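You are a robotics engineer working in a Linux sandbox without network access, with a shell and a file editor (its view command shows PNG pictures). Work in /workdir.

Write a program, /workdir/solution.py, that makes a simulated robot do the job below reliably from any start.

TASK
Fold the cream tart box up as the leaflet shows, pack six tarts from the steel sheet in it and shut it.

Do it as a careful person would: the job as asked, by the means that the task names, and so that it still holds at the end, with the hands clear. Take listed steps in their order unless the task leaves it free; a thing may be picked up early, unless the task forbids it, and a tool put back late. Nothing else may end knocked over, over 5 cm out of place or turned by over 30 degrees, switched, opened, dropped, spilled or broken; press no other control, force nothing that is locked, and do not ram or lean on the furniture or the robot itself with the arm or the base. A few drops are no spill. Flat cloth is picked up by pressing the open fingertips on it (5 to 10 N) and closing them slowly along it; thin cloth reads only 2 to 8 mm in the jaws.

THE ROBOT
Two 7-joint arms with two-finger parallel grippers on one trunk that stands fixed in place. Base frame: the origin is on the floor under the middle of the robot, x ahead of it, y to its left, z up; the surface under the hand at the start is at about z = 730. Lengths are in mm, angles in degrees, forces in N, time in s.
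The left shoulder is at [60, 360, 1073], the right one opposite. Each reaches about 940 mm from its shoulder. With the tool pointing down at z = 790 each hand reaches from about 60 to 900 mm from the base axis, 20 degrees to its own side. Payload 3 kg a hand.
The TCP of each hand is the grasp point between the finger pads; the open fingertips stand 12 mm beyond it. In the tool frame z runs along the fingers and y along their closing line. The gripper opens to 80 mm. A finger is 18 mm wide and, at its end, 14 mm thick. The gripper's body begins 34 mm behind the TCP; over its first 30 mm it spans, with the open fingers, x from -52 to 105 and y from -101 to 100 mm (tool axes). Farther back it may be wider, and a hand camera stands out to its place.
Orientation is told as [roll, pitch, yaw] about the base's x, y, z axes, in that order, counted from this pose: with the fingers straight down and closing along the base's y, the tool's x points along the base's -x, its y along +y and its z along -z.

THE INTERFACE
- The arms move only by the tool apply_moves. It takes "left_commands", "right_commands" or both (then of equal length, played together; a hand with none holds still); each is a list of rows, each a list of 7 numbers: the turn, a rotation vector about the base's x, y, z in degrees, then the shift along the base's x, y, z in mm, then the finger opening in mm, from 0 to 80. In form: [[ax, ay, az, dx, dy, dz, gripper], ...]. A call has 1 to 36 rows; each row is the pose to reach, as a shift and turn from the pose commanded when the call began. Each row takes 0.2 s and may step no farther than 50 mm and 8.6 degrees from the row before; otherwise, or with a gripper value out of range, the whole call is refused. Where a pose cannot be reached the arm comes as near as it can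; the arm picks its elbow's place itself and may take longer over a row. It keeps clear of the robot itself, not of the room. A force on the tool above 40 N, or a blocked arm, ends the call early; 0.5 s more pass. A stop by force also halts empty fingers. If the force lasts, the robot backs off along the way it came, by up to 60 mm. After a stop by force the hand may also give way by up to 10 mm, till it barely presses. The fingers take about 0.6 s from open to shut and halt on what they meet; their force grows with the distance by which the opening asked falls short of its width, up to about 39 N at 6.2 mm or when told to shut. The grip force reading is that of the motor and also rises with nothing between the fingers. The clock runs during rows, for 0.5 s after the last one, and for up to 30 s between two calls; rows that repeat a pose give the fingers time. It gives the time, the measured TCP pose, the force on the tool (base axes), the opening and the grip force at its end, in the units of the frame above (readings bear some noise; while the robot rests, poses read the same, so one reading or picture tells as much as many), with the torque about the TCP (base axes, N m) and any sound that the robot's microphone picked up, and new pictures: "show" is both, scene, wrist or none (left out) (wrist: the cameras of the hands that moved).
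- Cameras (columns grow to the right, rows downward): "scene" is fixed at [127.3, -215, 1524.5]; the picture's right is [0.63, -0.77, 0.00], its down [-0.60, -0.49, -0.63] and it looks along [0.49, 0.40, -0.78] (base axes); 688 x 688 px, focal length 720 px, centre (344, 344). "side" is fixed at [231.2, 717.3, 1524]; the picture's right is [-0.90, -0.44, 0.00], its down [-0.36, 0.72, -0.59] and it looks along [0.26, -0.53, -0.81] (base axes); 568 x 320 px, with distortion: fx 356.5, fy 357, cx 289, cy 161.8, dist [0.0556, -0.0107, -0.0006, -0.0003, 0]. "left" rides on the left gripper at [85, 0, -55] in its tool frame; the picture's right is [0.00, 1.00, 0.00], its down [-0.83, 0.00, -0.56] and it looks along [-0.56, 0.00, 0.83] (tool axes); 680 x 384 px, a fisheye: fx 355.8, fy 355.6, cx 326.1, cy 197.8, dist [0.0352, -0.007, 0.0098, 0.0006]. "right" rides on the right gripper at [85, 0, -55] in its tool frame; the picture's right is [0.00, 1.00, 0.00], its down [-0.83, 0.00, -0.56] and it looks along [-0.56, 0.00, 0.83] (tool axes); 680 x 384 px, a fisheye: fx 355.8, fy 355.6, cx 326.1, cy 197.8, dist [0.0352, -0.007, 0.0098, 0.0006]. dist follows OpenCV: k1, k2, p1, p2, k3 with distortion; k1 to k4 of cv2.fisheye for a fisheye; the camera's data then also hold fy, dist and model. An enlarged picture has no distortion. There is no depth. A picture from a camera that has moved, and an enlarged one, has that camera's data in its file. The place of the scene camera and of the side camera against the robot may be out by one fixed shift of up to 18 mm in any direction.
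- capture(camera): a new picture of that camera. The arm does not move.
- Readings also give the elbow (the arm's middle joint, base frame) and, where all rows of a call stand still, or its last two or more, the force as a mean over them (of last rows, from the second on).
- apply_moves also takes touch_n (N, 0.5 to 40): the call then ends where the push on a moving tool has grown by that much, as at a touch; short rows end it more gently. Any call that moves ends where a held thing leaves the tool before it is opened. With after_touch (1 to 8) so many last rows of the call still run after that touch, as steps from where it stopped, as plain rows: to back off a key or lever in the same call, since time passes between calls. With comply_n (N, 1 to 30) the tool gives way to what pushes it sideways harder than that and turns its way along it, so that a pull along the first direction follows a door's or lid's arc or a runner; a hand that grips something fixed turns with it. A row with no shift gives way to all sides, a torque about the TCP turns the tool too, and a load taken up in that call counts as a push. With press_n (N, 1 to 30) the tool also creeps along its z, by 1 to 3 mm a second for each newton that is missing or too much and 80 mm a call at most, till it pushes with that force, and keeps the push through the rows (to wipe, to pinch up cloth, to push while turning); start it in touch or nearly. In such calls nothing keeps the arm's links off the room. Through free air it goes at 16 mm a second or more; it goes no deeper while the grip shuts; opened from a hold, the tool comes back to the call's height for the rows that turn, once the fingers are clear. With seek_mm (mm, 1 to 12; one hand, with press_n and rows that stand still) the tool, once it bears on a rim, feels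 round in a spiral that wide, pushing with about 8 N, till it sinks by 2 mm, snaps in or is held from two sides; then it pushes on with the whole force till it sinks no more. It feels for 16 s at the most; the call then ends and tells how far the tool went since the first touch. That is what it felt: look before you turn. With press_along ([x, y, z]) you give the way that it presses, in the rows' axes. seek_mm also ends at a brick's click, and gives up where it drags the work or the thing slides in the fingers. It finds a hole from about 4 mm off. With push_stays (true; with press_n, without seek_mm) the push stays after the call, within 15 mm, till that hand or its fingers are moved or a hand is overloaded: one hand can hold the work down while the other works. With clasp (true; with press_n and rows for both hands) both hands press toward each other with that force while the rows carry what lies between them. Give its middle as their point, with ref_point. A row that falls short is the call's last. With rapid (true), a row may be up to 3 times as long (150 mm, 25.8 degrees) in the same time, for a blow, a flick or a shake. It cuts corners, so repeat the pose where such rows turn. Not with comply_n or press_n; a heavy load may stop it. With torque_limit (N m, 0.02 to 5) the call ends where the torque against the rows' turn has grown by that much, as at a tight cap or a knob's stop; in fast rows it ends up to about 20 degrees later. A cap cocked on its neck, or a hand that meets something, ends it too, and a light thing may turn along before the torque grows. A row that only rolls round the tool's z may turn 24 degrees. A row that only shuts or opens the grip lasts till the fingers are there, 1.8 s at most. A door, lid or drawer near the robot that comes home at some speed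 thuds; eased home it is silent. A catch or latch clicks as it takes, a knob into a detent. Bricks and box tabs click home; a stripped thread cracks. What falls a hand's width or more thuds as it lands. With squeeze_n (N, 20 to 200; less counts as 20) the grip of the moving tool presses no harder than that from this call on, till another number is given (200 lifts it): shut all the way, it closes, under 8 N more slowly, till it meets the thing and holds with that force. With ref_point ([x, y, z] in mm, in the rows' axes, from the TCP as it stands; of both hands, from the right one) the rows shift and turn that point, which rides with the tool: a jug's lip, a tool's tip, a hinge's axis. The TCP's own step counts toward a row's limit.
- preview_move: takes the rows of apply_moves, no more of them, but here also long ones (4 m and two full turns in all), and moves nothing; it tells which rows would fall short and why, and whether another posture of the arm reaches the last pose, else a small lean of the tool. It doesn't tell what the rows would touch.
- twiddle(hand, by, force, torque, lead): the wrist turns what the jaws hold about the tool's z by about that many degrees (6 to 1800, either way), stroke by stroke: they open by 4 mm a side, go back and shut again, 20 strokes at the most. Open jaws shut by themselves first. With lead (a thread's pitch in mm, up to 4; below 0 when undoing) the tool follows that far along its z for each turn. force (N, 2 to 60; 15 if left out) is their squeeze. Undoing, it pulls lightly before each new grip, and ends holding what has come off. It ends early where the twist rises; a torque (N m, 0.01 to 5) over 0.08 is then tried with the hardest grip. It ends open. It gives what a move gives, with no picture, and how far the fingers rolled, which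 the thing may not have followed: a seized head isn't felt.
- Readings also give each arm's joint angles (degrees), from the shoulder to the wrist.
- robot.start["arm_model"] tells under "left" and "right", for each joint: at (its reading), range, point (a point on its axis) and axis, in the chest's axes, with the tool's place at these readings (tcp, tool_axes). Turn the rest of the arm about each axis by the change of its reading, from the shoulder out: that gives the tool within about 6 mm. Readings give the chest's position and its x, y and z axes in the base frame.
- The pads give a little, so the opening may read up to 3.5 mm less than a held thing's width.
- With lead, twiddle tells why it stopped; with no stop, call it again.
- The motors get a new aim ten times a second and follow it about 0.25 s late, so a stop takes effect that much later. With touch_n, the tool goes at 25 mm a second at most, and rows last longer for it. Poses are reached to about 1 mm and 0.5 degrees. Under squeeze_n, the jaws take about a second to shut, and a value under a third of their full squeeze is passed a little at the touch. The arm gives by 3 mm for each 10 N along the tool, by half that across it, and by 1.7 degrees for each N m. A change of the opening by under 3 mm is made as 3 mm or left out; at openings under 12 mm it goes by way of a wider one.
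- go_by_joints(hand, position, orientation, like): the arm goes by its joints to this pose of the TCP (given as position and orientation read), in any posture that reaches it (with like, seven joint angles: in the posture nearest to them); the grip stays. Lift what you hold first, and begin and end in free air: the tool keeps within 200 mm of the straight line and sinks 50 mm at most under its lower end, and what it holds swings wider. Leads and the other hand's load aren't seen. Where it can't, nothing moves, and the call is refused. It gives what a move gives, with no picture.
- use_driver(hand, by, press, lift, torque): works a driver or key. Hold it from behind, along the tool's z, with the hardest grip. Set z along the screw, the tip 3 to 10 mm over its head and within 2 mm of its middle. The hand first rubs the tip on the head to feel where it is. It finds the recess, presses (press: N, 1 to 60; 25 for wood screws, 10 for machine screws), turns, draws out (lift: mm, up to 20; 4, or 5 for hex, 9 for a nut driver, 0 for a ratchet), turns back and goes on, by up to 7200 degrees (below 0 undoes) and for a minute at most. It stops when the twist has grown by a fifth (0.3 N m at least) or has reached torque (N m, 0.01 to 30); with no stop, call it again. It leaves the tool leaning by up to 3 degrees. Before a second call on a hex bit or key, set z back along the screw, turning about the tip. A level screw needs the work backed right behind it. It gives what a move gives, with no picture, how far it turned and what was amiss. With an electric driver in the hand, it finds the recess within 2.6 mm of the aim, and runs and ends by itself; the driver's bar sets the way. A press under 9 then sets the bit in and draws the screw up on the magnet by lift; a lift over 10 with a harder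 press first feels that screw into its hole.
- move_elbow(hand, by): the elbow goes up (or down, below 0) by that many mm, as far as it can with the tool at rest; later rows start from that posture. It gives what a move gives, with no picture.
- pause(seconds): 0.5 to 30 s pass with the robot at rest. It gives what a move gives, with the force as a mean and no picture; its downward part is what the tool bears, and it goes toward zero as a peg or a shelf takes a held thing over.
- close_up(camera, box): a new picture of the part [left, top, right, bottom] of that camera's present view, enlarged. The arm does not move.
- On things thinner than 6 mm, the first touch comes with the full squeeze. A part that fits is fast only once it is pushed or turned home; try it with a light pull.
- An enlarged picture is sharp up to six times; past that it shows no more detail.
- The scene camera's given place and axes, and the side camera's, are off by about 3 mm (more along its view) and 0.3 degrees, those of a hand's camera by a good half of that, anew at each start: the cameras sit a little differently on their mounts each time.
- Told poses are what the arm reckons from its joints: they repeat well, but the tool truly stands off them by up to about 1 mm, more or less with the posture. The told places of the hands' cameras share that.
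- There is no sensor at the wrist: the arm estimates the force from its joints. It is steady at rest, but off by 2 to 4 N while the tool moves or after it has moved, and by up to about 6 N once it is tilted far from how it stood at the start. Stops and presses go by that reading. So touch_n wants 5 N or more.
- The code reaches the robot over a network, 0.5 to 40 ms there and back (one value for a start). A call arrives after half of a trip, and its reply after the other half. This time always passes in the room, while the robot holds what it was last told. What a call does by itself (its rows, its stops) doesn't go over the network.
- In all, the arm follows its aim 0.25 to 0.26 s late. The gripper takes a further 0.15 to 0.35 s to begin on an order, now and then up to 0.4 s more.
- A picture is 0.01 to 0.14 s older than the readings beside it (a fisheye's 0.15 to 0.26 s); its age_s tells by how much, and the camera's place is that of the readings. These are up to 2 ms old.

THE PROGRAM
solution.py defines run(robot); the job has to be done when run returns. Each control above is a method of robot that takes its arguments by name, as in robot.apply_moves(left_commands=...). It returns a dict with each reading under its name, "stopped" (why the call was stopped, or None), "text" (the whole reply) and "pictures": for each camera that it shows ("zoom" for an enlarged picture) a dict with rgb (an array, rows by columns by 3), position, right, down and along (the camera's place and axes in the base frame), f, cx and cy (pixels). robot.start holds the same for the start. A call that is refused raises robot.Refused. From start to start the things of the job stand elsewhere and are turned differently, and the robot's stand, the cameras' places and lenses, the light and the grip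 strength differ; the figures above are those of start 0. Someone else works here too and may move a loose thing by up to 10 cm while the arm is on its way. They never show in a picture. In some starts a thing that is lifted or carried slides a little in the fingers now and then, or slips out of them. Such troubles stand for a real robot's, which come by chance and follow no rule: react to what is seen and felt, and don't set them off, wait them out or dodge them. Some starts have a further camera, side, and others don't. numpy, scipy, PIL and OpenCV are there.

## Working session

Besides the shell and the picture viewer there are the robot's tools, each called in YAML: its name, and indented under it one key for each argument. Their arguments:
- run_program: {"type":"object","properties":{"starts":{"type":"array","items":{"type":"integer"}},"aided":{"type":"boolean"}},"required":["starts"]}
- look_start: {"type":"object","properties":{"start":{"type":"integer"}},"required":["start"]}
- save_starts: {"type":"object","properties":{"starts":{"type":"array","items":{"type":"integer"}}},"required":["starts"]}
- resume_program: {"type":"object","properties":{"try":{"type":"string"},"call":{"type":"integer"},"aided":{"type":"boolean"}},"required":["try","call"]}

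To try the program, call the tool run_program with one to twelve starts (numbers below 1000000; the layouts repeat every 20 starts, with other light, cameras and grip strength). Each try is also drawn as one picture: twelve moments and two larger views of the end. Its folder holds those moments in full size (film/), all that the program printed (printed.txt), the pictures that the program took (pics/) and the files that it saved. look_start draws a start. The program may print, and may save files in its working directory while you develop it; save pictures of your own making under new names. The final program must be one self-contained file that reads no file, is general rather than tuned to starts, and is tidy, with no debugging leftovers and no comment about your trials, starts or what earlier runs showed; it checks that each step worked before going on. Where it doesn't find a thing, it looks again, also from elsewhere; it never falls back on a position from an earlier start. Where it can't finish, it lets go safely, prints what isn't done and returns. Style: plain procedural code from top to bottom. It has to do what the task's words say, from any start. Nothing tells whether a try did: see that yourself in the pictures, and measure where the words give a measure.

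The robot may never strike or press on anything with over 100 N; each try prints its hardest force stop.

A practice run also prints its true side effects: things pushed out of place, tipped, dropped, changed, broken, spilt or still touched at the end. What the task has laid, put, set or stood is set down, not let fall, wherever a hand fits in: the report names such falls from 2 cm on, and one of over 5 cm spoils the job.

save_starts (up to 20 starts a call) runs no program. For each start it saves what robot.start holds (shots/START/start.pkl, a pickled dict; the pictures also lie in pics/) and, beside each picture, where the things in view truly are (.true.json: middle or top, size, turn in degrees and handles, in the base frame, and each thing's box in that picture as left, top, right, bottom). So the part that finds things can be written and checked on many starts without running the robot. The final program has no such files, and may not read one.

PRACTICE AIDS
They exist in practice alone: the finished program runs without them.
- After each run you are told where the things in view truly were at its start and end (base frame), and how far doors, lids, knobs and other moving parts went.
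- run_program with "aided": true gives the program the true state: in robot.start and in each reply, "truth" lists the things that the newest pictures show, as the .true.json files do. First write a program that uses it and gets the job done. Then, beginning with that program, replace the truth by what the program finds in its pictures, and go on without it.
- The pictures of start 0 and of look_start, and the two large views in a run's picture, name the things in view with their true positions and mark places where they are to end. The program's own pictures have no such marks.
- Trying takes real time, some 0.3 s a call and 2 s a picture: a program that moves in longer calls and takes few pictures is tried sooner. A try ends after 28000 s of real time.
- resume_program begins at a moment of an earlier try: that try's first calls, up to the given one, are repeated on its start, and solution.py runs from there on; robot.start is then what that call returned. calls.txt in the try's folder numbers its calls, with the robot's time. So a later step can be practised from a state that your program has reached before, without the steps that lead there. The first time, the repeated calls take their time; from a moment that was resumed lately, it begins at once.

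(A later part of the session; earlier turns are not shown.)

```bash
cd /workdir; cat src/e_fold.py; cp -r src src_ctx16a; ./dev.py
```

```text
# ---------------------------------------------------------------- folding

def press_down(hand, pin, newtons=24):
    """Pin the card to the table."""
    work(hand, [raised(pin, 3)], mm=15)
    S['pinning'] = hand
    idle = reading(hand, 'contact_force')[2]
    depth = 0.29 * newtons
    work(hand, [raised(pin, -depth)], mm=2.1)
    force = max(reading(hand, 'contact_force')[2] - idle, 1)
    work(hand, [raised(pin, -depth * np.clip(newtons / force, 1, 2))], mm=2.1)
    S['pinned at'] = measured(hand)[0]


def ease_pin(hand):
    """Take about 10 N off the pinning hand."""
    move(hand, [raised(S['aim'][hand], 3)], mm=2)


def follow_pin(hand):
    """Allow for the card having slid as far as the pinning hand has given way."""
    (dx, dy, _), S['pinned at'] = measured(hand)[0] - S['pinned at'], measured(hand)[0]
    S['box'] = {**S['box'], 'x': S['box']['x'] + dx, 'y': S['box']['y'] + dy}


def lift_off(hand, pin):
    """Take the pinning hand off the card and raise both hands clear of it."""
    work(hand, [raised(pin, 4)], mm=4)
    S['pinning'] = None
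    let_go()


def skim_height(hand, pose, gap):
    """Feel for the table under a pose of height 0. Gives the aim at which the fingertips clear it by a gap."""
    work(hand, [raised(pose, 2.5)], mm=15)
    work(hand, [raised(pose, -2.2)], mm=0.7)
    z = tip_height(hand) + gap
    work(hand, [raised(pose, z)] * 3)
    return 2 * z - tip_height(hand)


def push_edge(hand, pose, out):
    """From a pose at an edge, push on it with about 17 N. Gives how far the aim then lies beyond the edge."""
    idle = box_force(hand) @ out
    for depth in (7, 9, 11, 13):
        work(hand, [(pose[0] - out * depth, *pose[1:])], mm=2.2)
        if box_force(hand) @ out - idle > 15:
            break
    return depth


def flap(name, hand, crease, out, length, opening, top, hold, pin):
    """A flap that one hand bends to an angle and holds there for some seconds, while the other pins the card."""
    return {'name': name, 'hand': hand, 'crease': np.array([*crease, 0.0]), 'out': out, 'length': length,
            'opening': opening, 'top': top, 'hold': hold, 'pin': pin}


def pin_at(x, y, camera_side, lean=0):
    return at((x, y, CARD), leaning(camera_side, lean), 80, (9 * np.sign(lean), 0, TIP[2]))


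SIDES = [flap('left side', 'left', (91.5, 25), X, 45, 60, 153, 20, pin_at(-62, -40, -X, 18)),
         flap('right side', 'right', (-91.5, -25), -X, 45, 60, 153, 20, pin_at(62, 40, X))]
WINGS = [flap('left wing', 'left', (86.6, 205), X, 37, 36, 155, 12, pin_at(-58, 205, -X, 18)),
         flap('right wing', 'right', (-86.6, 205), -X, 37, 36, 155, 12, pin_at(64, 230, X, 18))]
TUCK = flap('tuck', 'left', (0, 264.5), Y, 36.5, 60, 116, 12, pin_at(0, 133, -Y, 20))
BACK = flap('back wall', 'left', (0, 76.5), Y, 188, 60, 90, 8, on_side('right', 12, 0, -25))


def by_flap(part, distance, z, lean=0):
    """The inner edges of the fingertips at a distance out from a flap's crease and at a height."""
    return at(part['crease'] + part['out'] * distance + Z * z, leaning(part['out'], lean), part['opening'], TIP_FRONT)


def under_flap(part, angle, overlap=9):
    """The fingers behind the edge of a flap that stands at an angle."""
    lean = min(15, 178 - angle)
    slope, length = max(angle, 90 - lean), part['length']
    if angle < 90:
        overlap = min(overlap, (length * sin(angle) - 2 - 18 * sin(lean)) / sin(slope))
    return by_flap(part, length * cos(angle) + CARD / 2 * sin(angle) - overlap * cos(slope),
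                   length * sin(angle) + CARD / 2 * (1 - cos(angle)) - overlap * sin(slope), lean)


def pinned(hand, pin, poses):
    """The stances of a fold: a hand at each of its poses while the other is on the card, and lifted before and after."""
    return ([{hand: poses[0], OTHER[hand]: raised(pin, 75)}] + [{hand: pose, OTHER[hand]: pin} for pose in poses]
            + [{hand: poses[-1], OTHER[hand]: raised(pin, 85)}])


def flap_stances(part):
    edge = part['length'] + 5
    return pinned(part['hand'], part['pin'], [by_flap(part, edge, 75), by_flap(part, edge, 0), by_flap(part, edge, 7, 15),
                                              under_flap(part, part['top']), by_flap(part, 26, 85)])


def fold_flap(part):
    """Push on the flap's edge and lift it by friction, get under it, bend it well over and hold it."""
    hand, pinning, length = part['hand'], OTHER[part['hand']], part['length']
    hover({hand: by_flap(part, length + 5, 75), pinning: raised(part['pin'], 72)}, ahead=flap_stances(part))
    press_down(pinning, part['pin'])
    z = skim_height(hand, by_flap(part, length + 5, 0), 0.7)
    depth = push_edge(hand, by_flap(part, length, z), part['out'])
    work(hand, [by_flap(part, length * cos(angle) - depth, z + length * sin(angle), min(15, 2.3 * angle))
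                for angle in np.r_[1, 2.5, 4, 6, 8, 11:56:4, 55, 55, 55, 55, 55]])
    work(hand, [by_flap(part, length * cos(angle) + out, length * sin(angle), 15) for angle, out in ((48, -5), (42, 2), (30, 8))]
         + [by_flap(part, length + 7, 7, 15)], mm=5)
    follow_pin(pinning)
    ease_pin(pinning)
    work(hand, [by_flap(part, length - 3, 6.5, 15)], mm=3)
    work(hand, [under_flap(part, angle) for angle in np.r_[24:61:4, np.linspace(67, part['top'], 13)]])
    pause(part['hold'])
    work(hand, [under_flap(part, angle) for angle in np.linspace(part['top'] - 10, 70, 8)]
         + [by_flap(part, 22, 45, 8), by_flap(part, 26, 75)])
    lift_off(pinning, part['pin'])


def ear(side, end, hand, pin):
    return {'name': f'{side} {end} ear', 'hand': hand, 'x': SIDE[side], 'y': 1 if end == 'back' else -1, 'pin': pin}


EARS = [ear('right', 'back', 'right', pin_at(25, 240, Y, 20)), ear('left', 'back', 'left', pin_at(-64, -107, -X)),
        ear('right', 'front', 'right', pin_at(64, 170, X)), ear('left', 'front', 'right', pin_at(64, 170, X))]


# An ear's angle, and how far in from the side and out from the ear's crease the fingertips then are.
EAR_WAY = np.array([(-25, -25, 45), (-10, -20.4, 59), (6, -5, 59.4), (25, 9, 55), (48, 22, 46), (62, 27, 39), (74, 31.5, 32.7),
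                    (86, 33.5, 26), (105, 32.5, 17.8), (120, 29, 11.5), (135, 23.5, 6.1), (143, 20.5, 3.7)]).T


def behind_ear(part, angle, z=14):
    """The nearly shut fingers behind an ear that is turned in by an angle."""
    inward, outward = (np.interp(angle, EAR_WAY[0], way) for way in EAR_WAY[1:])
    axes = leaning(-X, -part['x'] * np.interp(angle, [50, 90], [20, 0]))
    return at((part['x'] * (91.5 - inward), part['y'] * (73.5 + outward), z), axes, 4)


def ear_stances(part):
    turning = [behind_ear(part, angle) for angle in (-15, 10, 50, 90, 138)]
    return pinned(part['hand'], part['pin'], [behind_ear(part, -25, 80), *turning, behind_ear(part, 62, 85)])


def fold_ear(part):
    hand, pinning = part['hand'], OTHER[part['hand']]
    hover({hand: behind_ear(part, -25, 80), pinning: raised(part['pin'], 72)}, ahead=ear_stances(part))
    press_down(pinning, part['pin'], 16)
    work(hand, [behind_ear(part, -25)], mm=15)
    work(hand, [behind_ear(part, angle) for angle in np.r_[-10:138:10, 138]])
    pause(8)
    work(hand, [behind_ear(part, angle) for angle in np.r_[125:62:-15, 62]] + [behind_ear(part, 62, 75)])
    lift_off(pinning, part['pin'])


FRONT_PIN = pin_at(25, 106, Y, 20)
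FRONT_CREASE, FRONT_EDGE = -76.5, -170.2


def by_front(x, y, z, lean=0, opening=38):
    """The outer face of the finger that is nearer to the box, at its tip."""
    return at((x, y, z), rot(X, lean) @ leaning(-X), opening, (0, opening / 2 + 14, TIP[2]))


def front_stances():
    return pinned('right', FRONT_PIN, [by_front(-18, FRONT_EDGE - 14, 80, 0, 14), by_front(-18, FRONT_EDGE - 8, 0, 0, 14),
                                       by_front(-68, FRONT_EDGE - 14, 5.5), rolling(90, 20), rolling(90, 55),
                                       propping(-81, 34, 30, 38), by_front(-68, -38, 10), pinching(-74, 62, 80)])


def lift_front_edge():
    z = skim_height('right', by_front(-18, FRONT_EDGE - 4, 0, 0, 14), 0.6)
    radius = FRONT_CREASE - FRONT_EDGE - push_edge('right', by_front(-18, FRONT_EDGE, z, 0, 14), -Y)
    work('right', [by_front(-18, FRONT_CREASE - np.sqrt(radius ** 2 - h ** 2), z + h, min(10, 1.8 * h), 14)
                   for h in (0.7, 2, 3.5, 5.5, 8, 11, 14, 18, 22, 26, 30, 35, 40, 45, 50)])
    work('right', [by_front(-18, FRONT_CREASE - np.sqrt(93.8 ** 2 - h ** 2), h - 9, 10, 14) for h in (45, 35, 25)]
         + [by_front(-18, FRONT_EDGE - 8, 6, 10, 14)], mm=8)


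def rolling(wall, curl):
    """The fingertip near the inner wall's end, with the front wall at an angle and the rest curled in by another."""
    return by_front(-68, FRONT_CREASE - 45.2 * cos(wall) - 40 * cos(wall + curl) - CARD / 2 * sin(wall + curl),
                    1.5 + 45.2 * sin(wall) + 40 * sin(wall + curl) - CARD / 2 * cos(wall + curl), 10)


def propping(y, z, lean, opening):
    """The inner edge of the rear fingertip, while the other finger reaches over the front wall."""
    return at((-68, y, z), rot(X, lean) @ leaning(-X), opening, (0, -opening / 2, TIP[2]))


def propping_way():
    """Poses that turn a well curled inner wall down. It is too slack to take the front wall along, so the rear finger props that up."""
    down = ((34, 26, 38), (35, 22, 35), (36, 18, 35), (36, 14, 32), (37, 10, 32), (33, 8.5, 32), (29, 7, 32), (25, 5.5, 32),
            (21, 4, 32), (17, 2.5, 28), (13, 1, 28), (10, 0, 28))
    return ([propping(-215, 60, 10, 38)] * 3 + [propping(y, 34, 30, 38) for y in np.linspace(-150, -81, 15)]
            + [propping(-81, *step) for step in down])


def rolling_way(curl):
    """Poses that raise the front wall and turn the inner wall down, from as far as it is curled already."""
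    if curl > 35:
        return propping_way()
    outside = by_front(-68, FRONT_EDGE - 14, 5.5)
    if curl < 15:
        up = [by_front(-68, FRONT_CREASE - 96.5 * cos(a) - CARD / 2 * sin(a) + 1.5, max(5.5, 96.5 * sin(a) - 9.5),
                       np.interp(a, [10, 30], [0, 10])) for a in np.r_[6:51:4, 55:91:5]]
    else:
        up = [rolling(a, curl) for a in np.linspace(10, 90, 17)]
    down = [by_front(-68, -38.5, z, np.interp(z, [15, 37], [0, 10])) for z in (53, 49, 45, 41, 37, 33, 29, 25, 20, 15, 10)]
    return [opened(outside, 14), outside, outside] + up + [rolling(90, a) for a in np.arange(7.5, 76, 7.5) if a > curl] + down


def pinching(y, z, opening):
    return at((-68, y, z), leaning(-X), opening)


def lock_front():
    """Pinch the double wall shut and stroke its tabs down into the slots."""
    work('right', [pinching(-65.5, 10, 25)] * 4, soft=2, squeeze_n=200)
    for z in (10, 12, 14, 16, 18, 18):
        gap = S['reply']['right_finger_gap']
        if gap > 14:
            work('right', [pinching(-79.8 + gap / 2, z, gap - 7)] * 4, soft=2)
    work('right', [pinching(-73.5, 16, 0)] * 4, soft=2)
    work('right', [pinching(-73.5, 15, 7.5)] * 3, soft=2)
    work('right', [pinching(-73.5, 3.5, 7.5)], mm=1.5, soft=2)
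    work('right', [pinching(-74, 6, 30)] * 3, soft=2)


def leave_front():
    """Give the front wall room to spring back, so that it cannot cling to the rising fingers."""
    work('left', [raised(FRONT_PIN, -4)], mm=2)
    pose, height = S['aim']['right'], tip_height('right')
    if height < 50 and to_box(pose[0])[1] > -90:
        pose = opened(pose, 80)
    move('right', [pose] * 4 + [raised(pose, max(0, 62 - height))], mm=15, soft=2)
    work('right', [by_front(-68, -125, 85, 0, pose[2])], mm=15)


def roll_front():
    """Raise the front wall, roll the inner wall over the ears and lock it."""
    box = S['box']
    hover({'right': by_front(-18, FRONT_EDGE - 14, 80, 0, 14), 'left': raised(FRONT_PIN, 75)}, ahead=front_stances())
    press_down('left', FRONT_PIN)
    try:
        if box.get('front wall', 0) < 20:
            lift_front_edge()
        ease_pin('left')
        work('right', rolling_way(box.get('wall top', 0) + box.get('inner wall', 0)), mm=15, soft=2)
        lock_front()
    finally:
        leave_front()
    lift_off('left', FRONT_PIN)


def on_rim(z):
    return at((0, -70, z), leaning(-Y), 80)


def press_front():
    """Press the rolled wall down over both its tabs."""
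    hover({'right': on_rim(80)})
    work('right', [on_rim(53)], mm=15)
    work('right', [on_rim(39)] * 3, mm=1.5)
    work('right', [on_rim(53)], mm=4)
    work('right', [on_rim(90)], mm=20)


def back_stances():
    return pinned('left', BACK['pin'], [by_flap(BACK, 215, 75), by_flap(BACK, 215, 0), by_flap(BACK, 203, 12, 15),
                                        under_flap(BACK, 90, 15), by_flap(BACK, 205, 215, 15)])


def raise_back():
    """Lift the lid at its far end and swing it up with the back wall, while the other hand holds a side."""
    hover({'left': by_flap(BACK, 215, 75), 'right': on_side('right', 80, y=-25)}, ahead=back_stances())
    pinch_side('right', -25)
    work('right', [BACK['pin']], mm=1.5)
    z = skim_height('left', by_flap(BACK, 215, 0), 1.2)
    work('left', [by_flap(BACK, 194, z)], mm=6)
    work('left', [by_flap(BACK, 185.4, z)], mm=2.2)
    work('left', [by_flap(BACK, 185.4 * cos(angle), z + 185.4 * sin(angle), min(15, 2 * angle))
                  for angle in np.r_[0.4, 1, 2, 3, 4, 6, 8, 10:41:3]])
    work('left', [by_flap(BACK, 185.4 * cos(angle), z + 185.4 * sin(angle), 15) for angle in (35, 30, 25, 20, 15, 10, 6)]
         + [by_flap(BACK, 203, 12, 15)])
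    work('left', [under_flap(BACK, angle, 15) for angle in np.r_[8:65:4, 66:91:4]])
    pause(BACK['hold'])
    work('left', [under_flap(BACK, angle, 15) for angle in range(84, 35, -6)] + [by_flap(BACK, 205, 95, 15), by_flap(BACK, 205, 215, 15)])
    release_side('right', -25)
```

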